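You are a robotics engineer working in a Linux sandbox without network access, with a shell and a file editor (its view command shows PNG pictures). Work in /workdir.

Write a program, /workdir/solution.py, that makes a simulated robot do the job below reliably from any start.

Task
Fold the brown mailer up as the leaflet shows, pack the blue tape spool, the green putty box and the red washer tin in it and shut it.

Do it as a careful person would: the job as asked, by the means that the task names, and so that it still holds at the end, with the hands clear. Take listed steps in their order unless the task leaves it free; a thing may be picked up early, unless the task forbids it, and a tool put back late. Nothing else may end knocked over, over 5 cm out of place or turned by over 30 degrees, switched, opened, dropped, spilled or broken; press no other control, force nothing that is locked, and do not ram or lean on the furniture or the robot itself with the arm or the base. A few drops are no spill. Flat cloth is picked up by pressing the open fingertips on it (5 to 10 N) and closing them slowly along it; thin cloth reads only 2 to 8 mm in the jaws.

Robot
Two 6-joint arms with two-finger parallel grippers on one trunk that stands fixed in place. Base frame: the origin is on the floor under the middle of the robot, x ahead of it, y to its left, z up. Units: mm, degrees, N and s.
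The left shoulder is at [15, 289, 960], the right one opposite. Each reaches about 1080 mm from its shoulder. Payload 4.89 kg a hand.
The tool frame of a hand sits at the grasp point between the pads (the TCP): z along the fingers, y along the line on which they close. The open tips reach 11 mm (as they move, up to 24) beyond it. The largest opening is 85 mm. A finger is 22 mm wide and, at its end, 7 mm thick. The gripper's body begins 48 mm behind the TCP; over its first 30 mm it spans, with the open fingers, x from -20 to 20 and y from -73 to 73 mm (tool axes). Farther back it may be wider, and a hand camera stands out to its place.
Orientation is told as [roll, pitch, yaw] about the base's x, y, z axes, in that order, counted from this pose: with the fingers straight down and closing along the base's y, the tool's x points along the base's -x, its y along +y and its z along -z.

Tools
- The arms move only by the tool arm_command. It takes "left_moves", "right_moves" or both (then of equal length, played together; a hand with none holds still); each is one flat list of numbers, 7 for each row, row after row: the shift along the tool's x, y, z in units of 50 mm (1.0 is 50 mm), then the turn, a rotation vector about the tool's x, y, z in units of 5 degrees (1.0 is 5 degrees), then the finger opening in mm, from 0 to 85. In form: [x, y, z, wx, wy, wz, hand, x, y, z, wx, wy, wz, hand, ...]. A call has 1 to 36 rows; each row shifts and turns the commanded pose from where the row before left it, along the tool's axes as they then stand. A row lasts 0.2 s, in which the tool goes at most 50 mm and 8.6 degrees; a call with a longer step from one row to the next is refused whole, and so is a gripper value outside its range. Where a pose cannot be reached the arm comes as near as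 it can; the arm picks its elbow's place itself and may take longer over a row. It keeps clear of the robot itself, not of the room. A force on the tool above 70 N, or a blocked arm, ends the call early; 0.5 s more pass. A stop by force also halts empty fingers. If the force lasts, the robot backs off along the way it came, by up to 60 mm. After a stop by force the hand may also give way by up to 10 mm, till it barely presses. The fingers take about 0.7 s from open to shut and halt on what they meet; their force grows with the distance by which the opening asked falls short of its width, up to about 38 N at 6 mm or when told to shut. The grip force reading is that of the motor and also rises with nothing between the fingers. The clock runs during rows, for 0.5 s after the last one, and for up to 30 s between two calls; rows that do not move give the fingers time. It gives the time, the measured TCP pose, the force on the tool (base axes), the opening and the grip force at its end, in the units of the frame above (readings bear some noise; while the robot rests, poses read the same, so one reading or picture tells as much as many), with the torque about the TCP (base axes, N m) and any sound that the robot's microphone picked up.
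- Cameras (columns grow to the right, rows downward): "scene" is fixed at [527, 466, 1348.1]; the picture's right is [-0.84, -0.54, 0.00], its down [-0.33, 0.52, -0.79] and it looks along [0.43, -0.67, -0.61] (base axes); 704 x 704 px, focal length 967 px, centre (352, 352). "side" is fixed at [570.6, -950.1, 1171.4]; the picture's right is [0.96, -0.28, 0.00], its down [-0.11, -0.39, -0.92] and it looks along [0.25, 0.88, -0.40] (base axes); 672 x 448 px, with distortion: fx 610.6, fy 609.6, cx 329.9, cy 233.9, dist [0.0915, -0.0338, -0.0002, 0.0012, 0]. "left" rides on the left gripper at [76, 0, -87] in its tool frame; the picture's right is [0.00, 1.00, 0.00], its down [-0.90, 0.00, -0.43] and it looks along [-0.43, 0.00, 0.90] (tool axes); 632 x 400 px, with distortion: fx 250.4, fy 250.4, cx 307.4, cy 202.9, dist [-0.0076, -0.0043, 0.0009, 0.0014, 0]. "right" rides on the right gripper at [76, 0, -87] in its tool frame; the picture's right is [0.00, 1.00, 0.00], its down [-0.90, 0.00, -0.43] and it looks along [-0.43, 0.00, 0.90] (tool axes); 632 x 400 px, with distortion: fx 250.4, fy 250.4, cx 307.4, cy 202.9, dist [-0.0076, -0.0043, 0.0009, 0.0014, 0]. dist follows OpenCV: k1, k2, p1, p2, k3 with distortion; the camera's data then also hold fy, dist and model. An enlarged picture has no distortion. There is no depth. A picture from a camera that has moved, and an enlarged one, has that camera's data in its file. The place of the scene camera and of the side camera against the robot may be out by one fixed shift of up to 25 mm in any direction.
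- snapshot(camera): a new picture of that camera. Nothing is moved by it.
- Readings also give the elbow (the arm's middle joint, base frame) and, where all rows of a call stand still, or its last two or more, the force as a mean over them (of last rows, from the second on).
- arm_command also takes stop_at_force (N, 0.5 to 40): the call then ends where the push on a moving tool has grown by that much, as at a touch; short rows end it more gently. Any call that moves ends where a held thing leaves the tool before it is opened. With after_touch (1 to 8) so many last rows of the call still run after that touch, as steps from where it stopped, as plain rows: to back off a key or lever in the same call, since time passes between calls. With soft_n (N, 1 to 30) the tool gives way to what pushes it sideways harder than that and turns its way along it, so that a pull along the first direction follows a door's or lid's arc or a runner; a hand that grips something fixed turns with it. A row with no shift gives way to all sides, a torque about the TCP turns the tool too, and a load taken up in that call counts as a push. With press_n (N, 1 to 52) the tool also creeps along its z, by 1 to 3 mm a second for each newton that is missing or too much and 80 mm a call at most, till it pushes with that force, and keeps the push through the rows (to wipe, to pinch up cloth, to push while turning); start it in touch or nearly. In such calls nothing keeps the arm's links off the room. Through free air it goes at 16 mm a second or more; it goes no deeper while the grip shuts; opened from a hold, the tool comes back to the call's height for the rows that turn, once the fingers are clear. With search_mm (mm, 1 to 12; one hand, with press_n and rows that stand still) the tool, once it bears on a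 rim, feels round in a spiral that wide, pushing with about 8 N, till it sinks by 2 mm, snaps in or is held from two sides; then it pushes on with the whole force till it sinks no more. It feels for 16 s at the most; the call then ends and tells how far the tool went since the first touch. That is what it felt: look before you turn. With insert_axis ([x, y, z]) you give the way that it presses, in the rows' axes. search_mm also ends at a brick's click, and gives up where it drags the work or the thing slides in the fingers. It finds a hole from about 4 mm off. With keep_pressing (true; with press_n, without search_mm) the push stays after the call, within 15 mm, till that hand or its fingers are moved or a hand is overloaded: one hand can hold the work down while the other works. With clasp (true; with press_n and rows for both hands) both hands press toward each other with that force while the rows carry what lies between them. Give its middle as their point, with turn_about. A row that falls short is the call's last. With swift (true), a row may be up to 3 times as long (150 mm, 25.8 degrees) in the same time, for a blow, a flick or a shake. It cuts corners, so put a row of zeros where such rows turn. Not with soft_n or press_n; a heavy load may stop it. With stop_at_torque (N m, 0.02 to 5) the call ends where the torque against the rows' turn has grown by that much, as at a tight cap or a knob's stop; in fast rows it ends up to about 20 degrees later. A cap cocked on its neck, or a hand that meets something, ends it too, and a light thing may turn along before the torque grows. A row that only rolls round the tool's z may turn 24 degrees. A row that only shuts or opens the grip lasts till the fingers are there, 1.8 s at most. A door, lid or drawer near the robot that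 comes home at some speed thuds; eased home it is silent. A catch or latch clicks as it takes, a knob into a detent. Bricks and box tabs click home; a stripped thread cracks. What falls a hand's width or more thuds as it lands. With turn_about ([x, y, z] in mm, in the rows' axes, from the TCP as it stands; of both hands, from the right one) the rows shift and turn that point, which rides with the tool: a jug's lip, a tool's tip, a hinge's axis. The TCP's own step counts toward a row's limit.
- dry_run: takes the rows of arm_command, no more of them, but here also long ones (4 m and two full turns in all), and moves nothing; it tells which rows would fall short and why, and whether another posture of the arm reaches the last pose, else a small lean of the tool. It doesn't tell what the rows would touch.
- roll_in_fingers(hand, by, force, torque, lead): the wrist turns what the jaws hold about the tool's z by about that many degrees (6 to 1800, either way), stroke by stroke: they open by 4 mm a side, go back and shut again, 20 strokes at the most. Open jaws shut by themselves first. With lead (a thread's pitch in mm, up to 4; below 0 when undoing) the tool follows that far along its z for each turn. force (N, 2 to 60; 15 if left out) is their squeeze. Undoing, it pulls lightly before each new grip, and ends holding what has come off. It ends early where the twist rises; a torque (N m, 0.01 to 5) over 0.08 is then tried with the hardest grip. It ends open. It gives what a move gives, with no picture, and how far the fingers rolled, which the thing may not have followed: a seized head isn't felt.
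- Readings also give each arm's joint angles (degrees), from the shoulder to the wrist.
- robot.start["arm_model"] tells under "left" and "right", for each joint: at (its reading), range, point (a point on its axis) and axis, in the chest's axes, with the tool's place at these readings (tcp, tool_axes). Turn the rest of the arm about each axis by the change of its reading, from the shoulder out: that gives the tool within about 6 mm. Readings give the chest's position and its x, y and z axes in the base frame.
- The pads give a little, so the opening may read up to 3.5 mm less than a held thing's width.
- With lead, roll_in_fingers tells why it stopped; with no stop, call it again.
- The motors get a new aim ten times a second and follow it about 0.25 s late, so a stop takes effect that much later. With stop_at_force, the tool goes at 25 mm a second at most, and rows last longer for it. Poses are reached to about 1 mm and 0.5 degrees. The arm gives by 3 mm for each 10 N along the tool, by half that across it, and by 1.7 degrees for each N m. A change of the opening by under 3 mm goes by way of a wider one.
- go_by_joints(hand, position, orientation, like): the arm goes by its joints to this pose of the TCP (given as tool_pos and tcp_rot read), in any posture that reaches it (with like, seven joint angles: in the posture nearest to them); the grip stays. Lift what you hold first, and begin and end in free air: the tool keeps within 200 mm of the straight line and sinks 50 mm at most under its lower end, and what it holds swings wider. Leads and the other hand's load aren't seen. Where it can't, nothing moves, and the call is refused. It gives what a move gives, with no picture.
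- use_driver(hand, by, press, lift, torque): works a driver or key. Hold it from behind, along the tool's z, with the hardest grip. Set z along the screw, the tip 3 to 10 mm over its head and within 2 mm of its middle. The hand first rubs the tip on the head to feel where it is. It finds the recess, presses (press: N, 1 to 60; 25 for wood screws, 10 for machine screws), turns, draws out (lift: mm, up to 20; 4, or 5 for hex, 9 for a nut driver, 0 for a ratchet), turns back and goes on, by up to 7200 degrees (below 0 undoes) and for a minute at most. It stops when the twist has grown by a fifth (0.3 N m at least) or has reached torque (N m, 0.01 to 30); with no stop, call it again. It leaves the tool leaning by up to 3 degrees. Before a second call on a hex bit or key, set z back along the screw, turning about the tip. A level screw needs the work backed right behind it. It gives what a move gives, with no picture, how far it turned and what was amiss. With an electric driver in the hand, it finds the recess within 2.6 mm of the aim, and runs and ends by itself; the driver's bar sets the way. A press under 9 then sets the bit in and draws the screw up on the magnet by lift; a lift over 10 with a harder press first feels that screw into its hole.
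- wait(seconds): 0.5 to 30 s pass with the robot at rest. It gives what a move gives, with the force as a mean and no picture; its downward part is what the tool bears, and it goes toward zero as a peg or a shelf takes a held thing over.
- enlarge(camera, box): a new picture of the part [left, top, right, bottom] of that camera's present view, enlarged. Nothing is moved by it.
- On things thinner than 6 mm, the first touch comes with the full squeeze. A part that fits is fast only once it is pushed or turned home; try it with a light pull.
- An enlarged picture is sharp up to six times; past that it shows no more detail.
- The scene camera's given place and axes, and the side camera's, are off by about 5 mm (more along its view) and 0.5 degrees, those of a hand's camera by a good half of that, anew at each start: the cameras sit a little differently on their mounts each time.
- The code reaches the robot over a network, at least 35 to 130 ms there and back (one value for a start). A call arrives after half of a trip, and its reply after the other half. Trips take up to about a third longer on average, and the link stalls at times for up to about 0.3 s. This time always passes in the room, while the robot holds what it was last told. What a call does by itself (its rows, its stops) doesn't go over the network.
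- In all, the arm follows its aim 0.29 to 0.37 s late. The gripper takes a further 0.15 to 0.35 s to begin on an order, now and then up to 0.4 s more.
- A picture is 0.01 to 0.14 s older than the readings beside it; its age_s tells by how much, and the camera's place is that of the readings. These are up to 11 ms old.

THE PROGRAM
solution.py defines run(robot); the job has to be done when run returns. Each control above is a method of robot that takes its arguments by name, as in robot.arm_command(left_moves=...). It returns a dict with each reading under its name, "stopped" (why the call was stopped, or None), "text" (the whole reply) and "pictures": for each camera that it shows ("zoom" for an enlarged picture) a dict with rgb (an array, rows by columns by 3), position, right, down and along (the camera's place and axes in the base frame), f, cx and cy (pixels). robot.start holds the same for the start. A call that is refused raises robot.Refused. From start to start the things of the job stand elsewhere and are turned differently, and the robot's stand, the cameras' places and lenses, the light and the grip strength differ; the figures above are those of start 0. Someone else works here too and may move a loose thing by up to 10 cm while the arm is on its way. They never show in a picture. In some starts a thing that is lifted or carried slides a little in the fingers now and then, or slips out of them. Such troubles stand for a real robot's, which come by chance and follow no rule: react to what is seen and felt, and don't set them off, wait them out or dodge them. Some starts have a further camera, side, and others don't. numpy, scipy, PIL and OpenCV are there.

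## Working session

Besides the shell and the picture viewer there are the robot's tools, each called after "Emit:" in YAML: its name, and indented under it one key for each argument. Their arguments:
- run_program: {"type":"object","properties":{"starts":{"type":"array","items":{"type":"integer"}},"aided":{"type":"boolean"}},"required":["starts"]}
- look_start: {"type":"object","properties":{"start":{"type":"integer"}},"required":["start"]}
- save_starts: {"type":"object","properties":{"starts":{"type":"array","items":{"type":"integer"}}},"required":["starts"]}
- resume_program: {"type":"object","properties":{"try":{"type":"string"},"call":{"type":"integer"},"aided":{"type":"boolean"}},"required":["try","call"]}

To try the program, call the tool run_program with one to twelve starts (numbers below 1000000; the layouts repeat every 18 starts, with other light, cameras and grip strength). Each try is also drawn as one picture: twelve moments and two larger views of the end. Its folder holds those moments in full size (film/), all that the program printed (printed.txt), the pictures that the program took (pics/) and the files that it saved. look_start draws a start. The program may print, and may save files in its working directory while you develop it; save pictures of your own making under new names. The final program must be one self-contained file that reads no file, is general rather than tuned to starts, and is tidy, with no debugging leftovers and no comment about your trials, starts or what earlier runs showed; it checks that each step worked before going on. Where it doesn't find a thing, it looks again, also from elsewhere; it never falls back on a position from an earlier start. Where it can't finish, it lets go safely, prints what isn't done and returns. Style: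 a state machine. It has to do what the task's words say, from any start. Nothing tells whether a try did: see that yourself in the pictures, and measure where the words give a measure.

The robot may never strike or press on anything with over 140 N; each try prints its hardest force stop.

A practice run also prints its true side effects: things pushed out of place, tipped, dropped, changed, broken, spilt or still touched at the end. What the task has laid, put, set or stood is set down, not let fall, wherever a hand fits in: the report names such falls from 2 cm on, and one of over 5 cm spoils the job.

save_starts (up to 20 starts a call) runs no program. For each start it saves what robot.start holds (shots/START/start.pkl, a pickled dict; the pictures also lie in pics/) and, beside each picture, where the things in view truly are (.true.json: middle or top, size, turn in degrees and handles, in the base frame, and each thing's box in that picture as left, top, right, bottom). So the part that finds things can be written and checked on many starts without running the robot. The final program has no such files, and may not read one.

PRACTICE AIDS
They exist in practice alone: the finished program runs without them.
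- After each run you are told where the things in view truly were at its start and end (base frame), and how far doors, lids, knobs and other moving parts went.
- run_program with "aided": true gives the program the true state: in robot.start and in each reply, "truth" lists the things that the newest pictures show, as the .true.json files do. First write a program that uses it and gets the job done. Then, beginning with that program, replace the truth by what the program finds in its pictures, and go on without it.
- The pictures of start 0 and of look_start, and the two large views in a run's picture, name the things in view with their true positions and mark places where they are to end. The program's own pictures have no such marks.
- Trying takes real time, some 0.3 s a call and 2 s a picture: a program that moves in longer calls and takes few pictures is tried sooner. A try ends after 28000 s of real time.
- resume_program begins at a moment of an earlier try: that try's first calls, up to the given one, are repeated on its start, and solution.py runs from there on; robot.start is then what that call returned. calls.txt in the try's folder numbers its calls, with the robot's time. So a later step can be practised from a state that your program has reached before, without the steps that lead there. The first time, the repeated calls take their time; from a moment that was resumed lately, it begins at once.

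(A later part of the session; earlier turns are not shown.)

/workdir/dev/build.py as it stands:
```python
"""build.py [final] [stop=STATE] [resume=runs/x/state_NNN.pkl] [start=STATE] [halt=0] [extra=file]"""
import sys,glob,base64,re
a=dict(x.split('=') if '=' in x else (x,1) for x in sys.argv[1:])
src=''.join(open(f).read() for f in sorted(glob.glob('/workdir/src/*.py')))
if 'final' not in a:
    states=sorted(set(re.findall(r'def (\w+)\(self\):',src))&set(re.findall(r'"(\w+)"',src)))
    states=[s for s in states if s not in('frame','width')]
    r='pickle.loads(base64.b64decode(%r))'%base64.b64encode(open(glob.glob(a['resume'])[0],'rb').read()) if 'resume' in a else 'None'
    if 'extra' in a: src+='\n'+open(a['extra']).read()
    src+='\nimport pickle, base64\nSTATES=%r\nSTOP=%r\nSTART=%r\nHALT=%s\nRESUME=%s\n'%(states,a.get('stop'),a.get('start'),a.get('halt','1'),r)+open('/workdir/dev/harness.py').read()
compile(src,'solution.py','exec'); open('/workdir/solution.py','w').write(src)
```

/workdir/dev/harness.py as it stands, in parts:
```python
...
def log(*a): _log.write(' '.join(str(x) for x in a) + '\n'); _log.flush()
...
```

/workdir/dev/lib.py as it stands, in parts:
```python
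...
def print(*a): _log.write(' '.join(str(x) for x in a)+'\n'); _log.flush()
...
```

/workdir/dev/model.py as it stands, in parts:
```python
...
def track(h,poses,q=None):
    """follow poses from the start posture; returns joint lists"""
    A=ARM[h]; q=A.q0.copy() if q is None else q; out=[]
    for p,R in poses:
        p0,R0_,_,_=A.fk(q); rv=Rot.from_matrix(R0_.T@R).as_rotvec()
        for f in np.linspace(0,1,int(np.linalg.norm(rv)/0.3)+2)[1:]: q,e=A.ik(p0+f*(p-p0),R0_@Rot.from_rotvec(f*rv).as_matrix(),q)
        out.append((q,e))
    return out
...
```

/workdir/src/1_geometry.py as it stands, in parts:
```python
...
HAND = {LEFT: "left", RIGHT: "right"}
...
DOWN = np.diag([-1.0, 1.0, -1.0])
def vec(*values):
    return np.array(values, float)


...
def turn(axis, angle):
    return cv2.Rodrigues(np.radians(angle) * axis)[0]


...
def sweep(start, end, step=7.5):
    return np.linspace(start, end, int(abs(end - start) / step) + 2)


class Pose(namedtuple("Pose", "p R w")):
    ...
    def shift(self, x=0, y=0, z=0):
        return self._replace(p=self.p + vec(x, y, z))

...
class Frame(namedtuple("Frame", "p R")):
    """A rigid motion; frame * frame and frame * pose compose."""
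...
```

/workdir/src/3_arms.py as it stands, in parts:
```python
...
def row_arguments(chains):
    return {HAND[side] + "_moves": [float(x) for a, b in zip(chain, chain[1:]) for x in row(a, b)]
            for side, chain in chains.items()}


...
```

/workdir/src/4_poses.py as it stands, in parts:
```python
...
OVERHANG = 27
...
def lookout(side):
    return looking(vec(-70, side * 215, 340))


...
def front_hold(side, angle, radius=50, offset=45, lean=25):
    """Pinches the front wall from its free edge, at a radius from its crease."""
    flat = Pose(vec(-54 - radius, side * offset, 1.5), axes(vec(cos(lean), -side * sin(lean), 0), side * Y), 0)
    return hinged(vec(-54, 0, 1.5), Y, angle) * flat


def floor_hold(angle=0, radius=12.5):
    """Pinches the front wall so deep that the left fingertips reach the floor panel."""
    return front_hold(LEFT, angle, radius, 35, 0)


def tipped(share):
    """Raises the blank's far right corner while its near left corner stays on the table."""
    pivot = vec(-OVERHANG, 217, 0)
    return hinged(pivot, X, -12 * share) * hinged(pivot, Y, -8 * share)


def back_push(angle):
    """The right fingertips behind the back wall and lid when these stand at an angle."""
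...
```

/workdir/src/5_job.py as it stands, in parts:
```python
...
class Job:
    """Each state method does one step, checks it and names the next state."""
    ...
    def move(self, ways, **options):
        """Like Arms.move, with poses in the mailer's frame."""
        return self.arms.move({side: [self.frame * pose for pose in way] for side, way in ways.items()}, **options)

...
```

```bash
cd /workdir; for s in 35 32; do tail -6 runs/040_start$s/log.txt | cut -c1-200; echo; done; for s in 31 30; do grep -E "^(==| fit|TROUBLE|Trace|[A-Za-z]*Error)" runs/040_start$s/log.txt | cut -c1-110 | sed -n '10,24p'; echo; done; grep -B12 -m1 -E "fw[0-9]" runs/040_start31/log.txt | cut -c1-150
```

```text
 fit 52 llllrrrr q0.29 x=548.5 y=-206.1 yaw=-1.1 err [ 1.5 -3.1 -0.1]
  . 53 l[544,13,961] F[-1,0,-1] w85.4 r[535,-419,962] F[0,0,-1] w85.5 T 547,-203,722 y-1 t0 
== back_wall call 53 t 99.2 T 547,-203,722 y-1 t0 
  . 54 l[393,-165,792] F[1,0,0] w29.9 T 547,-203,722 y-1 t0  ! left hand out of reach, approached as far as the arm can: row 20 (row 20: the arm would meet the robot's body; short by 3.0 mm and 1.0 de
TROUBLE back_wall a pose is out of reach
== end 54 103.9 T 547,-203,722 y-1 t0  edge 520.0 table 719.708696284493 mounts [ 1.9 -0.5 -7.3 -0.1 -0.1 -0.  -3.7 -4.  -8.3 -0.1 -0.1 -0.1]

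 fit 97 llllrrrr q0.41 x=601.4 y=-176.7 yaw=0.4 err [-1.6  1.3  0.4]
  . 98 l[594,35,962] F[0,1,0] w85.3 r[595,-394,963] F[-1,0,0] w85.2 T 603,-178,722 y0 t0 
== back_wall call 98 t 177.8 T 603,-178,722 y0 t0 
  . 99 l[450,-145,789] F[0,0,2] w30.3 T 603,-178,722 y0 t0  ! left hand out of reach, approached as far as the arm can: row 21 (row 21: the arm would meet the robot's body; short by 17.0 mm and 8.0 de
TROUBLE back_wall a pose is out of reach
== end 99 182.8 T 603,-178,722 y0 t0  edge 570.0 table 719.908696284493 mounts [-1.8  0.4 -4.  -0.  -0.2 -0.1  0.9  1.   0.1 -0.2  0.1  0.1]

== place_blank call 33 t 59.2 T 689,-144,722 y-13 t0 
 fit 41 lr q0.61 x=689.3 y=-142.5 yaw=-12.6 err [-2.7  2.5  0.4]
== place_blank call 41 t 69.0 T 692,-145,722 y-13 t0 
 fit 49 lr q0.59 x=688.8 y=-144.4 yaw=-12.5 err [-2.2  2.6  0.5]
== place_blank call 49 t 78.9 T 691,-147,722 y-13 t0 
 fit 57 lr q0.61 x=690.1 y=-142.0 yaw=-12.6 err [-1.9  3.   0.4]
== place_blank call 57 t 88.5 T 692,-145,722 y-13 t0 
 fit 65 lr q0.57 x=688.2 y=-145.5 yaw=-12.6 err [-2.8  2.5  0.4]
== place_blank call 65 t 98.5 T 691,-148,722 y-13 t0 
 fit 73 lr q0.58 x=688.9 y=-144.2 yaw=-12.6 err [-3.1  1.8  0.4]
== place_blank call 73 t 108.3 T 692,-146,722 y-13 t0 
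 fit 81 lr q0.57 x=689.0 y=-144.4 yaw=-12.5 err [-3.   2.6  0.5]
== place_blank call 81 t 118.0 T 692,-147,722 y-13 t0 
 fit 89 lr q0.62 x=689.4 y=-142.5 yaw=-12.8 err [-2.6  2.5  0.2]
== place_blank call 89 t 127.7 T 692,-145,722 y-13 t0 

== place_blank call 33 t 61.1 T 624,-175,722 y-9 t0 
 fit 41 lr q0.72 x=627.5 y=-172.0 yaw=-8.9 err [2.5 4.  0.1]
== place_blank call 41 t 72.3 T 625,-176,722 y-9 t0 
 fit 49 lr q0.73 x=627.6 y=-172.7 yaw=-8.9 err [2.6 3.3 0.1]
== place_blank call 49 t 82.7 T 625,-176,722 y-9 t0 
 fit 57 lr q0.72 x=627.0 y=-171.8 yaw=-9.1 err [ 3.   3.2 -0.1]
== place_blank call 57 t 92.9 T 624,-175,722 y-9 t0 
 fit 65 lr q0.73 x=627.4 y=-172.5 yaw=-9.0 err [3.4 3.5 0. ]
== place_blank call 65 t 103.4 T 624,-176,722 y-9 t0 
 fit 73 lr q0.72 x=627.4 y=-171.8 yaw=-9.1 err [ 3.4  3.2 -0.1]
== place_blank call 73 t 113.9 T 624,-175,722 y-9 t0 
 fit 81 lr q0.72 x=627.2 y=-171.8 yaw=-9.1 err [ 3.2  3.2 -0.1]
== place_blank call 81 t 124.0 T 624,-175,722 y-9 t0 
 fit 89 lr q0.72 x=627.7 y=-171.4 yaw=-9.0 err [ 2.7  3.6 -0. ]
== place_blank call 89 t 134.2 T 625,-175,722 y-9 t0 

 see 1246 r green 0.34 [1044.7 -368.2] 146 true [1044.0, -367.0, 729.0] -34.0 0
 see 1246 l red 0.21 [986.    6.2] 7 true [981.0, 3.0, 728.0] -18.0 0
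 see 1246 l red 0.21 [982.4   7.2] 0 0.69 [966.9   3.6] 109 ODD true [981.0, 3.0, 728.0] -18.0 0
 see 1246 r red 0.34 [982.    2.3] 82 true [981.0, 3.0, 728.0] -18.0 0
 fit 1246 llllrrrr q0.47 x=648.6 y=-147.4 yaw=-0.2 err [-2.4  1.6 -0.2]
  . 1247 l[641,64,961] F[0,0,0] w85.3 r[639,-361,962] F[0,0,-1] w84.8 T 651,-149,722 y0 t0 
== back_wall call 1247 t 1560.4 T 651,-149,722 y0 t0 
  . 1248 l[564,-114,721] F[0,0,0] w29.5 T 651,-149,722 y0 t0 
  . 1249 l[582,-114,720] F[0,-1,-1] w29.5 T 651,-149,722 y0 t0 
  . 1250 l[583,-114,721] F[1,-1,2] w2.9 T 651,-150,722 y0 t1 
  . 1251 l[584,-112,753] F[0,0,-1] w2.9 T 652,-144,769 y0 t14 
  . 1252 r[803,-258,790] F[1,-1,0] w0.0 T 652,-144,768 y0 t14 
  . 1253 l[576,-110,715] F[-21,16,-12] w8.0 r[670,-202,765] F[17,-17,13] w0.0 T 627,-157,744 y-16 t38 bw61 fw39
```

```bash
cd /workdir; sed -n '/place_blank call 33/,/place_blank call 49/p' runs/040_start31/log.txt | cut -c1-110 | head -20; tail -12 runs/040_start31/log.txt | cut -c1-200;  tail -4 runs/040_start30/log.txt | cut -c1-330; grep -h "short by" runs/040_start3[25]/log.txt | cut -c100-600; cat dev/t12.py; sed -n 1,70p dev/model.py
```

```text
== place_blank call 33 t 59.2 T 689,-144,722 y-13 t0 
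  . 34 r[672,-302,758] F[-2,0,0] w0.0 T 689,-144,722 y-13 t0 
  . 35 r[673,-301,747] F[0,0,1] w0.0 T 689,-144,722 y-13 t0  ! stopped in row 6 (right hand): the force on the
  . 36 r[673,-301,747] F[0,-1,4] w0.0 T 689,-144,722 y-13 t0 
  . 37 r[677,-302,747] F[-3,-3,8] w0.0 T 692,-145,722 y-13 t0 
  . 38 r[676,-304,806] F[0,0,0] w0.0 T 692,-145,722 y-13 t0 
  . 39 l[637,68,962] F[0,0,0] w85.3 r[640,-357,960] F[0,0,0] w85.1 T 692,-145,722 y-13 t0 
 fit 41 lr q0.61 x=689.3 y=-142.5 yaw=-12.6 err [-2.7  2.5  0.4]
== place_blank call 41 t 69.0 T 692,-145,722 y-13 t0 
  . 42 r[672,-305,758] F[0,0,0] w0.0 T 692,-145,722 y-13 t0 
  . 43 r[673,-306,747] F[0,0,0] w0.0 T 692,-145,722 y-13 t0  ! stopped in row 6 (right hand): the force on the
  . 44 r[673,-306,747] F[1,0,3] w0.0 T 692,-145,721 y-13 t0 
  . 45 r[673,-308,747] F[0,-2,4] w0.0 T 691,-147,722 y-13 t0 
  . 46 r[671,-307,806] F[-1,-1,0] w0.0 T 691,-147,722 y-13 t0 
  . 47 l[637,68,962] F[1,0,1] w85.3 r[635,-367,964] F[-1,-1,0] w85.3 T 691,-147,722 y-13 t0 
 fit 49 lr q0.59 x=688.8 y=-144.4 yaw=-12.5 err [-2.2  2.6  0.5]
== place_blank call 49 t 78.9 T 691,-147,722 y-13 t0 
== place_blank call 337 t 436.7 T 696,-146,722 y-14 t0 
  . 338 r[677,-302,753] F[0,0,1] w0.0 T 696,-146,722 y-14 t0 
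  . 339 r[677,-301,747] F[-1,0,1] w0.0 T 696,-146,722 y-14 t0  ! stopped in row 5 (right hand): the force on t
  . 1252 r[803,-258,790] F[1,-1,0] w0.0 T 652,-144,768 y0 t14 
  . 1253 l[576,-110,715] F[-21,16,-12] w8.0 r[670,-202,765] F[17,-17,13] w0.0 T 627,-157,744 y-16 t38 bw61 fw39
  . 1254 l[576,-110,716] F[-21,16,-10] w8.0 r[670,-202,764] F[17,-15,12] w0.0 T 627,-157,744 y-16 t38 bw62 fw39
  . 1255 r[752,-395,810] F[0,1,-1] w0.0 T 643,-164,729 y-19 t9 bw31 fw11 rlw6
  . 1256 l[584,-115,721] F[0,0,0] w30.0 T 644,-164,722 y-19 t2 bw29 fw14 rlw6
  . 1257 l[595,-115,862] F[0,0,0] w30.0 T 639,-149,750 y-11 t31 bw30 fw17 rlw6
  . 1258 l[641,67,961] F[0,0,0] w85.2 r[641,-363,962] F[0,0,0] w85.2 T 639,-149,750 y-11 t31 bw30 fw17 rlw6
 fit 1260 lr q0.05 x=648.7 y=-149.7 yaw=0.0 back=95.6 lid=0.4 flap=0.0 err [ 9.7 -0.7 11. ]
  . 1261 l[594,115,991] F[0,-1,-1] w85.2 r[588,-414,991] F[0,0,0] w85.2 T 639,-149,750 y-11 t31 bw30 fw17 rlw6
 fit 1263 lrlr q0.10 x=640.5 y=-148.0 yaw=-8.8 back=100.6 lid=0.4 flap=-0.1 err [1.5 1.  2.2]
TROUBLE back_wall the mailer is not seen where it should be
== end 1263 1608.9 T 639,-149,750 y-11 t31 bw30 fw17 rlw6 edge 620.0 table 719.708696284493 mounts [-2.7 -1.8  2.  -0.3 -0.1 -0.   0.1  2.3  3.3 -0.1  0.   0.1]
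== back_wall call 3655 t 4672.8 T 596,-178,722 y0 t0 
  . 3656 l[438,-139,791] F[0,1,0] w30.2 T 596,-178,722 y0 t0  ! left hand out of reach, approached as far as the arm can: row 20 (row 20: the arm would meet the robot's body; short by 4.0 mm and 2.0 degrees)
TROUBLE back_wall a pose is out of reach
== end 3656 4677.6 T 596,-178,722 y0 t0  edge 569.9 table 719.908696284493 mounts [-1.9 -2.4 -1.8  0.   0.   0.2 -3.5 -1.3  0.1  0.3  0.1  0. ]
 far as the arm can: row 21 (row 21: the arm would meet the robot's body; short by 17.0 mm and 8.0 degrees)
s far as the arm can: row 20 (row 20: the arm would meet the robot's body; short by 3.0 mm and 1.0 degrees)
import glob,model as m
exec(''.join(open(f).read() for f in sorted(glob.glob('/workdir/src/[1-4]*.py'))))
def W(c,p): return tuple(Frame(c,np.eye(3))*p)
for edge in (515,580,650):
    c=vec(edge+OVERHANG,-205+.55*(edge-515),720); print(edge)
    ql=m.track('left',[W(c,p)[:2] for p in [lookout(1),floor_hold(90,140),floor_hold(45,140),floor_hold(0,110),floor_hold()]])[-1][0]
    T=tipped(1); app=[lookout(-1),T*back_push(45).shift(y=-170),T*back_push(-5).shift(y=-90),T*back_push(-5)]
    tr=m.track('right',[W(c,p)[:2] for p in app]); print(' app',[(np.int32(q).tolist(),int(e)) for q,e in tr])
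    seq=[]
    for i,(a,b) in enumerate(zip(app,app[1:])):
        for f in np.linspace(0,1,6): seq.append((round(i+f,1),{'left':W(c,(T*floor_hold()).jaws(3)),'right':W(c,between(a,b,f))},{},c+T.p,T.R))
    m.scan(' app',seq,ok=('l.pad','l.spr','l.palm'),edge=edge,q0={'left':ql,'right':tr[0][0]},lim=25)
    seq=[]
    for a in range(0,170,12):
        T=tipped(np.interp(a,[30,90],[1,0])); seq.append((a,{'left':W(c,(T*floor_hold()).jaws(3)),'right':W(c,T*back_push(a))},{'bw':min(a,150)},c+T.p,T.R))
    m.scan(' fold',seq,ok=('l.pad/fw','l.pad/base','l.spr/fw','l.palm/fw'),edge=edge,q0={'left':ql,'right':tr[-1][0]},lim=12)
for cx,cy in ((690,-165),(730,-165),(730,-140)):
    c=vec(cx,cy,720); o=[]
    for s in (1,-1):
        L={'look':[lookout(s)],'fw':[front_hold(s,91)],'ear':[tab_push(s,1,vec(54,s*90,15),45,a) for a in (0,90,150)],'wall':[inner_push(s,0),inner_push(s,120),wall_hold(s)],'flap':[flap_hold(s,0).back(70),flap_hold(s,0)],'wing':[tab_push(s,1,vec(56,s*82,118),45,a) for a in (0,90,150)],'top':[looking(vec(-35,0,340),0,15)],'pack':[tips_at(vec(20,v,z),leaning(18)) for v in(-48,38) for z in (10,90)]}
        if s>0: L['corner']=[corner_hold(1)]
        else: L['fl']=[flap_hold(-1,a,40,0) for a in (0,45,92)]; L['lid']=[lid_push(-12,14,0,85).back(70),lid_push(32,22,-36,56),lid_and_flap(32,90,56),lid_and_flap(32,114,43),lid_and_flap(68,114,43),lid_push(92,38,0,56)]
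        for n,P in L.items():
            tr=m.track(HAND[s],[W(c,p)[:2] for p in [lookout(s)]+P])[1:]; e=max(x[1] for x in tr); A=m.ARM[HAND[s]]
            mg=min(np.minimum(q-A.rng[:,0],A.rng[:,1]-q).min() for q,_ in tr)
            if e>1 or mg<25: o.append(f'{HAND[s][0]}.{n}: e{e:.0f} m{mg:.0f}')
    print(cx,cy,*o)
"""offline model: arms, hands, card"""
import pickle, numpy as np, cv2
from scipy.spatial.transform import Rotation as Rot
np.set_printoptions(precision=1, suppress=True, linewidth=200)
R0 = np.diag([-1.0, 1.0, -1.0])
def V(*a): return np.array(a, float)
def unit(v): v=np.asarray(v,float); return v/np.linalg.norm(v)
def axr(a,d):
    t=np.radians(d); K=np.array([[0,-a[2],a[1]],[a[2],0,-a[0]],[-a[1],a[0],0]]); return np.eye(3)+np.sin(t)*K+(1-np.cos(t))*K@K
def rx(a): return axr((1,0,0),a)
def ry(a): return axr((0,1,0),a)
def rz(a): return axr((0,0,1),a)
def rpy2R(r): return rz(r[2])@ry(r[1])@rx(r[0])@R0
def R2rpy(R): return Rot.from_matrix(R @ R0).as_euler('xyz', degrees=True)
ST=pickle.load(open('/workdir/shots/0/start.pkl','rb'))
class Arm:
    def __init__(s,h):
        m=ST['arm_model'][h]; I=[0,1,3,4,5,6]; s.h=h
        s.q0=np.array(m['at'])[I]; s.rng=np.array(m['range'])[I]; s.P=np.array(m['point'])[I]+V(0,0,960); s.A=np.array([unit(m['axis'][i]) for i in I])
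        s.p=np.array(m['tcp'])+V(0,0,960); s.R=np.array(m['tool_axes']).T
    def fk(s,q):
        R=np.eye(3); t=np.zeros(3); P=[];A=[]
        for i in range(6):
            P.append(R@s.P[i]+t); A.append(R@s.A[i])
            Q=axr(s.A[i],q[i]-s.q0[i]); t=t+R@(s.P[i]-Q@s.P[i]); R=R@Q
        return R@s.p+t,R@s.R,np.array(P),np.array(A)
    def ik(s,p,R,q=None):
        q=(s.q0 if q is None else q).copy()
        for it in range(100):
            pc,Rc,P,A=s.fk(q); e=np.r_[p-pc,200*Rot.from_matrix(R@Rc.T).as_rotvec()]
            if np.linalg.norm(e)<0.05: break
            J=np.vstack([np.cross(A,pc-P).T,200*A.T]); dq=np.degrees(np.linalg.solve(J.T@J+25*np.eye(6),J.T@e))
            dq*=min(1,12/np.abs(dq).max()); q=np.clip(q+dq,s.rng[:,0],s.rng[:,1])
        return q,np.linalg.norm(e)
    def caps(s,q):
        p,R,P,A=s.fk(q); z=R[:,2]
        w3=p-242*z; a2=A[1]*np.sign(A[1]@(P[1]-P[0]))
        d5=unit(w3-P[4]); a4=unit(P[4]-P[3])
        sh=P[1]; el_f=P[2]; el=el_f+a2*((sh-el_f)@a2)
        return [(sh,el,55),(el+a2*10,el_f-a2*0,58),(el_f,P[3],42),(P[3]-a4*20,P[3]+a4*60,41),(P[4]-d5*20,P[4]+d5*45,41),(P[3],P[4],40),(w3-z*20,p-135*z,41)]
ARM={h:Arm(h) for h in ('left','right')}
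def tip(w): return 24.2-57*(1-np.sqrt(1-((w/2-5)/57)**2))
def prism(poly,hx,x0=0): return np.array([(x0+sx*hx,y,z) for y,z in poly for sx in (-1,1)],float)
def link(a,b,r): 
    return [tuple(np.array(c)+r*V(np.cos(t),np.sin(t))) for c in (a,b) for t in np.arange(8)*np.pi/4]
def hand_parts(w):
    t=tip(w); y=w/2; out={}
    k=np.interp(w,[0,40,85],[0,1,2]); dr=V(np.interp(w,[0,40,85],[57,62,64]),np.interp(w,[0,40,85],[-65,-75,-90]))
    for s,n in ((1,'+'),(-1,'-')):
        m=lambda P:[(s*a,b) for a,b in P]
        out['pad'+n]=prism(m([(y,t),(y+7,t),(y+7,t-38),(y,t-38)]),11)
        out['fol'+n]=prism(m([(y+6,t-7),(y+11,t-7),(y+13,t-11),(y+13,t-40),(y+6,t-40)]),8)
        out['elb'+n]=prism(m(link((y+7,t-43.5),(y+25,t-51),6)),13.5)
        out['cpl'+n]=prism(m(link((y+25,t-51),dr,6)),13.5)
        out['spr'+n]=prism(m(link((y+7,t-43.5),(13,-79),6)),18)
        out['drv'+n]=prism(m(link((31,-86),dr,7)),6)
    out['palm']=prism([(-22,-49),(22,-49),(43,-85),(37,-101),(-37,-101),(-43,-85)],15)
    out['body']=np.array([(38*np.cos(a),38*np.sin(a),z) for a in np.arange(12)*np.pi/6 for z in (-100,-175)])
    out['box']=prism([(-20,-84),(20,-84),(20,-123),(-20,-123)],12,-42)
    out['cam']=np.array([(x,yy,z) for x,z in ((65,-94),(86,-84),(99,-108),(78,-118)) for yy in (-13,13)],float)
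    out['stalk']=np.array([(x,yy,z) for x,z in ((38,-128),(38,-117),(70,-104),(74,-113)) for yy in (-5,5)],float)
    return out
from scipy.spatial import ConvexHull
from functools import lru_cache
@lru_cache(None)
def hand_hulls(w):
    out={}
    for n,P in hand_parts(w).items():
        Hh=ConvexHull(P); E=np.unique(np.round(Hh.equations,5),axis=0); pts=[P]
        for sx in Hh.simplices:
```

```bash
cd /workdir; for s in 23 34; do sed -n '/back_wall call/,/front_wall call/p' runs/040_start$s/log.txt | cut -c1-150; done; ls runs/040_start31/film runs/040_start35/film; python3 - <<'E'
import cv2,glob,numpy as np
a=[cv2.resize(cv2.imread(sorted(glob.glob(f'runs/040_start{s}/film/*'))[-1]),None,fx=1,fy=1) for s in (31,35)]
print([x.shape for x in a]); h=min(x.shape[0] for x in a); cv2.imwrite('m.png',np.hstack([x[:h] for x in a]))
E
grep -m2 -o "grasp_force[^,]*" runs/040_start31/calls.txt; sed -n '1250,1252p' runs/040_start31/calls.txt | cut -c1-200
```

```text
== back_wall call 53 t 96.5 T 653,-147,722 y-1 t0 
  . 54 l[566,-113,721] F[1,0,0] w30.6 T 653,-147,722 y-1 t0 
  . 55 l[583,-114,723] F[-1,0,0] w30.6 T 653,-147,722 y-1 t0 
  . 56 l[583,-114,723] F[0,-1,1] w2.7 T 653,-147,723 y-1 t0 
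  . 57 l[584,-109,755] F[-1,0,1] w2.7 T 653,-140,771 y-1 t14 
  . 58 r[803,-254,790] F[0,1,0] w0.2 T 653,-140,770 y-1 t14 
  . 59 l[583,-111,722] F[-6,6,-1] w2.7 r[669,-200,767] F[9,-11,26] w0.2 T 653,-146,721 y-3 t0 bw150 rbe-34 rlw5
  . 60 l[583,-110,722] F[-6,6,0] w2.7 r[669,-199,767] F[9,-8,23] w0.2 T 652,-146,721 y-3 t0 bw151 rbe-36 rlw5
  . 61 r[754,-395,810] F[0,0,0] w0.2 T 654,-149,724 y-3 t2 bw90 lbe-23 rbe-18 rlw5
  . 62 l[585,-113,722] F[0,0,0] w29.8 T 654,-149,721 y-3 t0 bw89 fw5 lbe-23 rbe-18 rlw5
  . 63 l[597,-112,862] F[0,0,1] w29.8 T 654,-149,721 y-3 t0 bw89 fw5 lbe-23 rbe-18 rlw5
  . 64 l[643,69,962] F[0,0,0] w85.3 r[640,-362,960] F[0,-1,1] w85.2 T 654,-149,721 y-3 t0 bw89 fw5 lbe-23 rbe-18 rlw5
 fit 66 lr q0.61 x=652.6 y=-148.8 yaw=-2.7 back=88.7 lid=0.6 flap=0.3 err [-1.4  0.2  0.3]
== front_wall call 66 t 143.3 T 654,-149,721 y-3 t0 bw89 fw5 lbe-23 rbe-18 rlw5
== back_wall call 53 t 97.7 T 700,-120,722 y0 t0 
  . 54 l[618,-84,722] F[1,0,-1] w30.3 T 700,-120,722 y0 t0 
  . 55 l[635,-84,721] F[1,1,0] w30.3 T 700,-120,722 y0 t0 
  . 56 l[635,-84,721] F[0,0,2] w2.7 T 700,-120,722 y0 t0 
  . 57 l[635,-81,753] F[0,-1,-1] w2.7 T 699,-114,769 y0 t14 
  . 58 r[855,-226,788] F[0,0,0] w0.1 T 699,-114,769 y0 t14 
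  . 59 l[634,-83,722] F[-3,4,2] w2.7 r[720,-170,767] F[8,-10,17] w0.1 T 698,-119,721 y-1 t0 bw149 rbe-31
  . 60 l[633,-83,722] F[-5,6,3] w2.7 r[719,-169,766] F[7,-7,17] w0.1 T 698,-119,721 y-1 t0 bw150 rbe-34
  . 61 r[805,-365,809] F[0,-1,1] w0.1 T 699,-120,722 y-1 t0 bw89 lbe-21 rbe-17
  . 62 l[635,-84,721] F[0,0,0] w29.9 T 699,-120,721 y-1 t0 bw89 lbe-21 rbe-17
  . 63 l[646,-84,861] F[0,1,0] w29.9 T 699,-120,721 y-1 t0 bw89 lbe-21 rbe-17
  . 64 l[692,96,961] F[1,0,0] w85.0 r[692,-334,960] F[1,0,0] w85.4 T 699,-120,721 y-1 t0 bw89 lbe-21 rbe-17
 fit 66 lr q0.66 x=699.6 y=-120.1 yaw=-0.6 back=87.9 lid=2.0 flap=-0.9 err [ 0.6 -0.1  0.4]
== front_wall call 66 t 145.7 T 699,-120,721 y-1 t0 bw89 lbe-21 rbe-17
runs/040_start31/film:
00_0s.png
01_58s.png
02_108s.png
03_155s.png
04_242s.png
05_377s.png
06_577s.png
07_751s.png
08_926s.png
09_1083s.png
10_1334s.png
11_1609s.png

runs/040_start35/film:
00_0s.png
01_11s.png
02_23s.png
03_32s.png
04_39s.png
05_48s.png
06_61s.png
07_66s.png
08_73s.png
09_81s.png
10_99s.png
11_104s.png
[(400, 640, 3), (400, 640, 3)]
1250 1569.5 s arm_command
1251 1571.0 s arm_command
1252 1575.7 s arm_command
```

View /workdir/m.png

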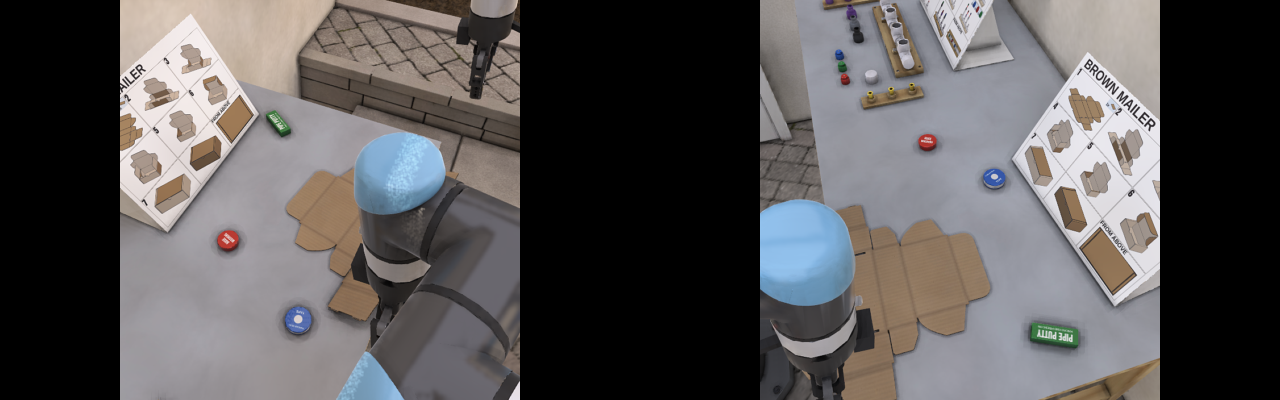

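```bash
cd /workdir; cat > dev/t17.py <<'E'
import glob,model as m
exec(''.join(open(f).read() for f in sorted(glob.glob('/workdir/src/[1-4]*.py'))))
def W(c,p): return tuple(Frame(c,np.eye(3))*p)
for c in (vec(603,-178,720),vec(547,-203,720),vec(650,-147,720)):
    P=[lookout(1),floor_hold(90,140),floor_hold(67,135),floor_hold(45,140),floor_hold(33,128),floor_hold(22,120),floor_hold(0,110),floor_hold()]
    for (q,e),p in zip(m.track('left',[W(c,p)[:2] for p in P]),P):
        t,R,J,A=m.ARM['left'].fk(q); print(np.int32(q),int(e),np.int32(t),'el',np.int32(J[2]),'w1',np.int32(J[3]),'w2',np.int32(J[4]),'w3',np.int32(t-242*R[:,2]))
    print()
print(m.ARM['left'].rng.T, m.ARM['left'].P, m.ARM['left'].A)
E
cd dev; python3 t17.py; cd ..; python3 -c "
import cv2
a=cv2.imread('start0/pics/000_side.png'); b=cv2.imread('runs/040_start32/film.png'); print(b.shape); cv2.imwrite('m.png',cv2.resize(b[-b.shape[0]*2//5:],None,fx=.7,fy=.7))"
```

```text
[22 28 78 98 86 22] 0 [592  37 961] el [ 246  335 1332] w1 [ 592  192 1215] w2 [ 543   74 1215] w3 [ 634   37 1199]
[ 38  41  74 116  89 -51] 0 [ 548 -142  861] el [ 276  238 1277] w1 [ 550   18 1103] w2 [ 470  -80 1103] w3 [ 548 -142 1103]
[ 47  36  94 147 106 -45] 0 [ 496 -142  845] el [ 228  228 1300] w1 [ 429   13 1040] w2 [ 336  -72 1040] w3 [ 401 -142 1068]
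[ 55  42 104 176 125 -43] 0 [ 450 -142  820] el [ 215  176 1271] w1 [335   0 942] w2 [229 -70 942] w3 [ 278 -142  991]
[ 59  52 103 194 136 -47] 0 [ 441 -142  791] el [ 226  126 1219] w1 [307 -10 861] w2 [198 -75 861] w3 [ 238 -142  923]
[ 61  63  98 211 144 -55] 0 [ 437 -142  766] el [ 234   83 1152] w1 [294 -25 780] w2 [182 -86 780] w3 [ 213 -142  857]
[ 62  86  72 249 152 -89] 0 [ 438 -142  721] el [246  39 987] w1 [310 -85 621] w2 [ 196 -143  621] w3 [ 196 -142  721]
[ 54  88  66 244 144 -90] 0 [ 536 -142  721] el [299  69 974] w1 [398 -69 621] w2 [ 294 -143  621] w3 [ 294 -142  721]

[ 26  24  84 100  85  26] 0 [536  12 961] el [ 216  334 1345] w1 [ 547  169 1215] w2 [ 490   55 1215] w3 [ 578   12 1199]
[ 43  39  78 117  89 -46] 0 [ 492 -167  861] el [ 253  229 1287] w1 [ 506   -6 1103] w2 [ 419  -99 1103] w3 [ 492 -167 1103]
[ 52  36  95 146 107 -40] 0 [ 440 -167  845] el [ 207  218 1303] w1 [ 386  -13 1043] w2 [ 286  -91 1043] w3 [ 345 -167 1068]
[ 61  42 103 171 128 -37] 0 [ 394 -167  820] el [ 188  164 1274] w1 [292 -28 949] w2 [180 -88 949] w3 [ 222 -167  991]
[ 65  51 102 187 139 -40] 0 [ 385 -167  791] el [ 192  113 1223] w1 [262 -38 869] w2 [147 -91 869] w3 [ 182 -168  923]
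[ 67  62  98 203 149 -47] 0 [ 381 -167  766] el [ 196   69 1157] w1 [247 -52 788] w2 [ 129 -100  788] w3 [ 157 -168  857]
[ 69  87  69 246 159 -89] 0 [ 382 -167  721] el [204  20 982] w1 [ 259 -122  621] w2 [ 140 -168  621] w3 [ 140 -167  721]
[ 60  88  65 243 150 -89] 0 [ 480 -167  721] el [262  46 972] w1 [ 348 -105  621] w2 [ 238 -168  621] w3 [ 238 -167  721]

[18 32 73 95 86 18] 0 [639  68 961] el [ 271  341 1320] w1 [ 629  219 1216] w2 [ 588   99 1216] w3 [ 681   68 1199]
[ 34  42  72 115  89 -55] 0 [ 595 -111  861] el [ 294  250 1271] w1 [ 585   49 1103] w2 [ 513  -55 1103] w3 [ 595 -111 1103]
[ 42  37  94 149 105 -50] 0 [ 543 -111  845] el [ 245  242 1298] w1 [ 463   46 1038] w2 [ 377  -48 1038] w3 [ 448 -111 1068]
[ 50  42 105 180 123 -49] 0 [ 497 -111  820] el [ 238  192 1271] w1 [370  33 937] w2 [272 -47 937] w3 [ 325 -111  991]
[ 53  52 104 199 132 -53] 0 [ 488 -111  791] el [ 254  143 1217] w1 [344  22 855] w2 [241 -52 855] w3 [ 285 -111  923]
[ 55  63  99 217 140 -61] 0 [ 484 -111  766] el [ 268  102 1150] w1 [332   7 775] w2 [227 -63 775] w3 [ 260 -111  857]
[ 57  85  76 251 147 -89] 0 [ 485 -111  721] el [283  60 993] w1 [350 -43 621] w2 [ 243 -112  621] w3 [ 243 -111  721]
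[ 49  87  68 245 139 -90] 0 [ 583 -111  721] el [331  93 978] w1 [437 -29 621] w2 [ 341 -112  621] w3 [ 341 -111  721]

[[-170.  -95.    2.  -66. -170. -175.]
 [ 170.  112.  164.  273.  170.  175.]] [[  60.   420.   960. ]
 [  15.4  289.4  960. ]
 [ 163.1  377.4 1370.2]
 [ 495.9  263.7 1196.9]
 [ 454.8  143.5 1196.9]
 [ 549.4  111.2 1096.9]] [[ 0.   0.  -1. ]
 [ 0.3  0.9  0. ]
 [ 0.3  0.9  0. ]
 [-0.3 -0.9  0. ]
 [ 0.9 -0.3  0. ]
 [-0.   0.   1. ]]
(1000, 1280, 3)
```

View /workdir/m.png

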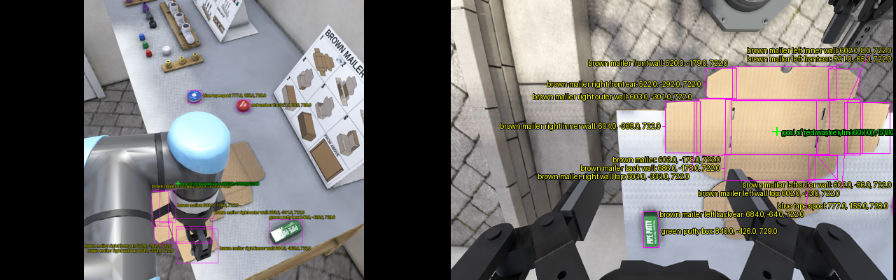

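```bash
cd /workdir; cat > dev/x2.py <<'E'
def _survey(self):
    A=self.arms
    A.move({s:[Frame(vec(600,-170,720),np.eye(3))*lookout(s)] for s in HAND})
    def dry(name,side,F,P):
        t=self.robot.dry_run(**row_arguments({side:[A.aim[side]]+[F*p for p in P]}))['text']
        log(name, 'ok' if 'short by' not in t else re.sub(r'\s+',' ',t)[:420])
    def flip(p): return p._replace(R=p.R@turn(Z,180))
    for edge,y in ((515,-205),(515,-150),(570,-175),(620,-147)):
        F=Frame(vec(edge+OVERHANG,y,720),np.eye(3)); log('--',edge,y)
        an=[90,75,60,50,40,32,24,16,8,0]
        end=lambda f:[f(floor_hold(0,60)),f(floor_hold()),f(tipped(.5)*floor_hold()),f(tipped(1)*floor_hold())]
        dry('plain',1,F,[floor_hold(a,100) for a in an]+end(lambda p:p))
        dry('lean25',1,F,[front_hold(1,a,100,35,25) for a in an]+[front_hold(1,0,100,35,12),floor_hold(0,100)]+end(lambda p:p))
        dry('flip',1,F,[lookout(1)._replace(R=turn(Z,-45)@DOWN@turn(Z,0))._replace(R=turn(Z,45)@DOWN)]+[flip(floor_hold(a,100)) for a in an]+end(flip))
        dry('fw',1,F,[front_hold(1,a,130) for a in an]+[front_hold(1,a) for a in an[::-1]])
        dry('right',-1,F,[tipped(1)*p for p in (back_push(45).shift(y=-170),back_push(-8).shift(y=-90))]+[tipped(np.interp(a,[30,90],[1,0]))*back_push(a) for a in sweep(-8,165,8)]+[back_push(70).shift(y=-140)])
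    return 'done'
Job.survey=_survey
E
python3 dev/build.py extra=dev/x2.py
```

```text
(no output)
```

Emit:
run_program:
  starts: [35]
  aided: true

```text
start 35: the program ran to its end; ended at 3 s after 21 calls; force stops 0; side effects: none; picture: runs/041_start35/film.png
truly, at the start (base frame, mm): brown mailer middle [692.0, -206.0, 721.0], turned -107.0 degrees; blue tape spool middle [915.0, -11.0, 728.0], turned 25.0 degrees; brown mailer inside top [696.0, -207.0, 723.0], turned -107.0 degrees; green putty box middle [893.0, -397.0, 729.0], turned 154.0 degrees; red washer tin middle [794.0, 152.0, 728.0], turned -27.0 degrees; brown mailer right front ear middle [580.0, -289.0, 721.0], turned to -0.0 degrees (shut 90.0, open 0.0); brown mailer right inner wall middle [636.0, -384.0, 721.0], turned to 0.0 degrees (shut 90.0, open 0.0); brown mailer right wall top middle [646.0, -353.0, 721.0], turned to 0.0 degrees (shut 90.0, open 0.0); brown mailer right outer wall middle [655.0, -322.0, 721.0], turned to -0.0 degrees (shut 90.0, open 0.0); brown mailer front wall middle [613.0, -181.0, 721.0], turned to 0.0 degrees (shut 90.0, open 0.0); brown mailer left front ear middle [648.0, -73.0, 721.0], turned to -0.0 degrees (shut 90.0, open 0.0); brown mailer right back ear middle [736.0, -338.0, 721.0], turned to 0.0 degrees (shut 90.0, open 0.0); brown mailer left inner wall middle [748.0, -27.0, 721.0], turned to 0.0 degrees (shut 90.0, open 0.0); brown mailer left wall top middle [739.0, -58.0, 721.0], turned to 0.0 degrees (shut 90.0, open 0.0); brown mailer left outer wall middle [729.0, -89.0, 721.0], turned to -0.0 degrees (shut 90.0, open 0.0); yellow screen middle [687.0, 355.0, 741.0], turned -90.0 degrees
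truly, at the end (base frame, mm): brown mailer middle [692.0, -206.0, 721.0], turned -107.0 degrees; blue tape spool middle [915.0, -11.0, 728.0], turned 25.0 degrees; brown mailer inside top [696.0, -207.0, 723.0], turned -107.0 degrees; green putty box middle [893.0, -397.0, 729.0], turned 154.0 degrees; red washer tin middle [794.0, 152.0, 728.0], turned -27.0 degrees; brown mailer right inner wall middle [636.0, -384.0, 721.0], turned to 0.0 degrees (shut 90.0, open 0.0); brown mailer right wall top middle [646.0, -353.0, 721.0], turned to 0.0 degrees (shut 90.0, open 0.0); brown mailer right outer wall middle [655.0, -322.0, 721.0], turned to -0.0 degrees (shut 90.0, open 0.0); brown mailer right front ear middle [580.0, -289.0, 721.0], turned to -0.0 degrees (shut 90.0, open 0.0); brown mailer left front ear middle [648.0, -73.0, 721.0], turned to -0.0 degrees (shut 90.0, open 0.0); brown mailer right back ear middle [736.0, -338.0, 721.0], turned to 0.0 degrees (shut 90.0, open 0.0); brown mailer left inner wall middle [748.0, -27.0, 721.0], turned to 0.0 degrees (shut 90.0, open 0.0); brown mailer left wall top middle [739.0, -58.0, 721.0], turned to 0.0 degrees (shut 90.0, open 0.0); brown mailer left outer wall middle [729.0, -89.0, 721.0], turned to -0.0 degrees (shut 90.0, open 0.0); brown mailer front wall middle [613.0, -181.0, 721.0], turned to 0.0 degrees (shut 90.0, open 0.0); brown mailer right lid wing middle [819.0, -353.0, 721.0], turned to 0.0 degrees (shut 90.0, open 0.0)
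truly, parts that move: brown mailer right front ear turns from 90 (shut) to 0 (open) degrees: -0 at the start, -0 to -0 on the way, -0 at the end; brown mailer right inner wall turns from 90 (shut) to 0 (open) degrees: 0 at the start, 0 to 0 on the way, 0 at the end; brown mailer right wall top turns from 90 (shut) to 0 (open) degrees: 0 at the start, 0 to 0 on the way, 0 at the end; brown mailer right outer wall turns from 90 (shut) to 0 (open) degrees: -0 at the start, -0 to -0 on the way, -0 at the end; brown mailer front wall turns from 90 (shut) to 0 (open) degrees: 0 at the start, 0 to 0 on the way, 0 at the end; brown mailer left front ear turns from 90 (shut) to 0 (open) degrees: -0 at the start, -0 to -0 on the way, -0 at the end; brown mailer right back ear turns from 90 (shut) to 0 (open) degrees: 0 at the start, 0 to 0 on the way, 0 at the end; brown mailer left inner wall turns from 90 (shut) to 0 (open) degrees: 0 at the start, 0 to 0 on the way, 0 at the end
```

```bash
cd /workdir; cut -c1-440 runs/041_start35/log.txt
```

```text
== survey call 0 t 0.0 T 692,-206,721 y-17 t0 
  . 1 l[591,45,960] F[0,0,0] w85.1 r[589,-385,960] F[0,0,0] w85.2 T 692,-206,721 y-17 t0 
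-- 515 -205
plain left hand would fall short: row 6, 7, 8, 9, 10, 11, 12, 13, 14 (row 6: the arm would meet the robot's body; short by 4.0 mm and 2.0 degrees; another posture of the arm reaches the last pose)
lean25 left hand would fall short: row 6, 7, 8, 9, 10, 11, 12, 13, 14, 15, 16 (row 6: the arm would meet the robot's body; short by 12.0 mm and 7.0 degrees; another posture of the arm reaches the last pose)
flip left hand would fall short: row 7, 8, 9, 10, 11, 12, 13, 14, 15 (row 7: the arm would meet the robot's body; short by 3.0 mm and 2.0 degrees; another posture of the arm reaches the last pose)
fw left hand would fall short: row 6, 7, 8, 9, 10, 11, 12, 13, 14, 15, 16 (row 6: the arm would meet the robot's body; short by 14.0 mm and 7.0 degrees; another posture of the arm reaches the last pose)
right ok
-- 515 -150
plain left hand would fall short: row 6, 7, 8, 9, 10, 11, 12, 13, 14 (row 6: the arm would meet the robot's body; short by 5.0 mm and 3.0 degrees; another posture of the arm reaches the last pose)
lean25 left hand would fall short: row 6, 7, 8, 9, 10, 11, 12, 13, 14, 15, 16 (row 6: the arm would meet the robot's body; short by 12.0 mm and 8.0 degrees; another posture of the arm reaches the last pose)
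flip left hand would fall short: row 7, 8, 9, 10, 11, 12, 13, 14, 15 (row 7: the arm would meet the robot's body; short by 5.0 mm and 3.0 degrees; another posture of the arm reaches the last pose)
fw left hand would fall short: row 6, 7, 8, 9, 10, 11, 12, 13, 14, 15, 16 (row 6: the arm would meet the robot's body; short by 15.0 mm and 7.0 degrees; another posture of the arm reaches the last pose)
right ok
-- 570 -175
plain left hand would fall short: row 7, 8, 9, 10, 11 (row 7: the arm would meet the robot's body; short by 12.0 mm and 8.0 degrees; another posture of the arm reaches the last pose)
lean25 left hand would fall short: row 10, 11, 12, 13 (row 10: the arm would meet the robot's body; short by 13.0 mm and 7.0 degrees; another posture of the arm reaches the last pose)
flip left hand would fall short: row 8, 9, 10, 11, 12 (row 8: the arm would meet the robot's body; short by 12.0 mm and 8.0 degrees; another posture of the arm reaches the last pose)
fw left hand would fall short: row 7, 8, 9, 10 (row 7: the arm would meet the robot's body; short by 15.0 mm and 7.0 degrees; another posture of the arm reaches the last pose)
right ok
-- 620 -147
plain ok
lean25 ok
flip ok
fw ok
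right ok
== end 21 1.6 T 692,-206,721 y-17 t0  edge None table 720 mounts [0. 0. 0. 0. 0. 0. 0. 0. 0. 0. 0. 0.]
```

```bash
cd /workdir; sed -n 70,189p dev/model.py | grep -E "^def |^ARM" ; sed -n '/^def track/,/^def /p' dev/model.py | head -14; cat > dev/x3.py <<'E'
def _survey(self):
    A=self.arms; out=[]
    A.move({s:[Frame(vec(600,-170,720),np.eye(3))*lookout(s)] for s in HAND})
    def dry(name,side,P):
        t=self.robot.dry_run(**row_arguments({side:[A.aim[side]]+P}))['text']
        m=re.search(r'fall short: row ([\d, ]+)',t); bad=[int(x) for x in m.group(1).split(',')] if m else []
        log(name,bad[:1],bad[-1:],'body' if 'body' in t else t[40:140] if bad else '')
        out.append(([tuple(p) for p in P],bad,'body' in t))
    for y in (-250,-150,-50,50,150):
        for a in (0,20,35):
            for lean in (0,25):
                F=Frame(vec(720,y,720),np.eye(3))
                P=[F*front_hold(1,b,100,0,lean) for b in np.linspace(90,a,6)]
                P+=[P[-1].shift(x=-10*k) for k in range(1,31)]
                dry((y,a,lean),1,P)
    pickle.dump(out,open('probe.pkl','wb'))
    return 'done'
Job.survey=_survey
E
python3 dev/build.py extra=dev/x3.py
```

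```text
def hand_dist(p,R,w,pts,skip=()):
def hand_pts(p,R,w): return np.vstack([S for P,E,S in hand_hulls(int(round(w))).values()])@R.T+p
def seg_pts(a,b): return a+(b-a)*np.linspace(0,1,int(np.linalg.norm(b-a)/15)+2)[:,None]
def mir(P,su=1,sv=1): return [(su*u,sv*v) for u,v in P]
def card_tf(ang):
def _samples(P):
def card_pts(ang,c=V(0,0,0),M=np.eye(3)): return {n:(CS[n]@R.T+t)@M.T+c for n,(R,t) in card_tf(ang).items()}
def clearance(hands,ang,c,M=np.eye(3),lim=8,qs=None,edge=None):
def fmt(o): return ' '.join(f'{w}:{d:.0f}' for d,w in o)
def draw(hands,ang,c,M=np.eye(3),views=((0,0),(90,0),(0,90),(-40,30)),S=1.0,size=400,qs=None):
def grip(panel,ang,c,M,uv,d,flip=1):
def track(h,poses,q=None):
def scan(tag,seq,lim=6,ok=(),edge=None,q0=None):
def C(a): return np.cos(np.radians(a))
def S(a): return np.sin(np.radians(a))
def track(h,poses,q=None):
    """follow poses from the start posture; returns joint lists"""
    A=ARM[h]; q=A.q0.copy() if q is None else q; out=[]
    for p,R in poses:
        p0,R0_,_,_=A.fk(q); rv=Rot.from_matrix(R0_.T@R).as_rotvec()
        for f in np.linspace(0,1,int(np.linalg.norm(rv)/0.3)+2)[1:]: q,e=A.ik(p0+f*(p-p0),R0_@Rot.from_rotvec(f*rv).as_matrix(),q)
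        out.append((q,e))
    return out
def scan(tag,seq,lim=6,ok=(),edge=None,q0=None):
```

Emit:
run_program:
  starts: [35]

```text
start 35: the program ran to its end; ended at 4 s after 31 calls; force stops 0; side effects: none; picture: runs/042_start35/film.png
truly, at the start (base frame, mm): brown mailer middle [692.0, -206.0, 721.0], turned -107.0 degrees; blue tape spool middle [915.0, -11.0, 728.0], turned 25.0 degrees; brown mailer inside top [696.0, -207.0, 723.0], turned -107.0 degrees; green putty box middle [893.0, -397.0, 729.0], turned 154.0 degrees; red washer tin middle [794.0, 152.0, 728.0], turned -27.0 degrees; brown mailer right front ear middle [580.0, -289.0, 721.0], turned to -0.0 degrees (shut 90.0, open 0.0); brown mailer right inner wall middle [636.0, -384.0, 721.0], turned to 0.0 degrees (shut 90.0, open 0.0); brown mailer right wall top middle [646.0, -353.0, 721.0], turned to 0.0 degrees (shut 90.0, open 0.0); brown mailer right outer wall middle [655.0, -322.0, 721.0], turned to -0.0 degrees (shut 90.0, open 0.0); brown mailer front wall middle [613.0, -181.0, 721.0], turned to 0.0 degrees (shut 90.0, open 0.0); brown mailer left front ear middle [648.0, -73.0, 721.0], turned to -0.0 degrees (shut 90.0, open 0.0); brown mailer right back ear middle [736.0, -338.0, 721.0], turned to 0.0 degrees (shut 90.0, open 0.0); brown mailer left inner wall middle [748.0, -27.0, 721.0], turned to 0.0 degrees (shut 90.0, open 0.0); brown mailer left wall top middle [739.0, -58.0, 721.0], turned to 0.0 degrees (shut 90.0, open 0.0); brown mailer left outer wall middle [729.0, -89.0, 721.0], turned to -0.0 degrees (shut 90.0, open 0.0); yellow screen middle [687.0, 355.0, 741.0], turned -90.0 degrees
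truly, at the end (base frame, mm): brown mailer middle [692.0, -206.0, 721.0], turned -107.0 degrees; blue tape spool middle [915.0, -11.0, 728.0], turned 25.0 degrees; brown mailer inside top [696.0, -207.0, 723.0], turned -107.0 degrees; green putty box middle [893.0, -397.0, 729.0], turned 154.0 degrees; red washer tin middle [794.0, 152.0, 728.0], turned -27.0 degrees; brown mailer right inner wall middle [636.0, -384.0, 721.0], turned to 0.0 degrees (shut 90.0, open 0.0); brown mailer right wall top middle [646.0, -353.0, 721.0], turned to 0.0 degrees (shut 90.0, open 0.0); brown mailer right outer wall middle [655.0, -322.0, 721.0], turned to -0.0 degrees (shut 90.0, open 0.0); brown mailer right front ear middle [580.0, -289.0, 721.0], turned to -0.0 degrees (shut 90.0, open 0.0); brown mailer left front ear middle [648.0, -73.0, 721.0], turned to -0.0 degrees (shut 90.0, open 0.0); brown mailer right back ear middle [736.0, -338.0, 721.0], turned to 0.0 degrees (shut 90.0, open 0.0); brown mailer left inner wall middle [748.0, -27.0, 721.0], turned to 0.0 degrees (shut 90.0, open 0.0); brown mailer left wall top middle [739.0, -58.0, 721.0], turned to 0.0 degrees (shut 90.0, open 0.0); brown mailer left outer wall middle [729.0, -89.0, 721.0], turned to -0.0 degrees (shut 90.0, open 0.0); brown mailer front wall middle [613.0, -181.0, 721.0], turned to 0.0 degrees (shut 90.0, open 0.0); brown mailer right lid wing middle [819.0, -353.0, 721.0], turned to 0.0 degrees (shut 90.0, open 0.0)
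truly, parts that move: brown mailer right front ear turns from 90 (shut) to 0 (open) degrees: -0 at the start, -0 to -0 on the way, -0 at the end; brown mailer right inner wall turns from 90 (shut) to 0 (open) degrees: 0 at the start, 0 to 0 on the way, 0 at the end; brown mailer right wall top turns from 90 (shut) to 0 (open) degrees: 0 at the start, 0 to 0 on the way, 0 at the end; brown mailer right outer wall turns from 90 (shut) to 0 (open) degrees: -0 at the start, -0 to -0 on the way, -0 at the end; brown mailer front wall turns from 90 (shut) to 0 (open) degrees: 0 at the start, 0 to 0 on the way, 0 at the end; brown mailer left front ear turns from 90 (shut) to 0 (open) degrees: -0 at the start, -0 to -0 on the way, -0 at the end; brown mailer right back ear turns from 90 (shut) to 0 (open) degrees: 0 at the start, 0 to 0 on the way, 0 at the end; brown mailer left inner wall turns from 90 (shut) to 0 (open) degrees: 0 at the start, 0 to 0 on the way, 0 at the end
```

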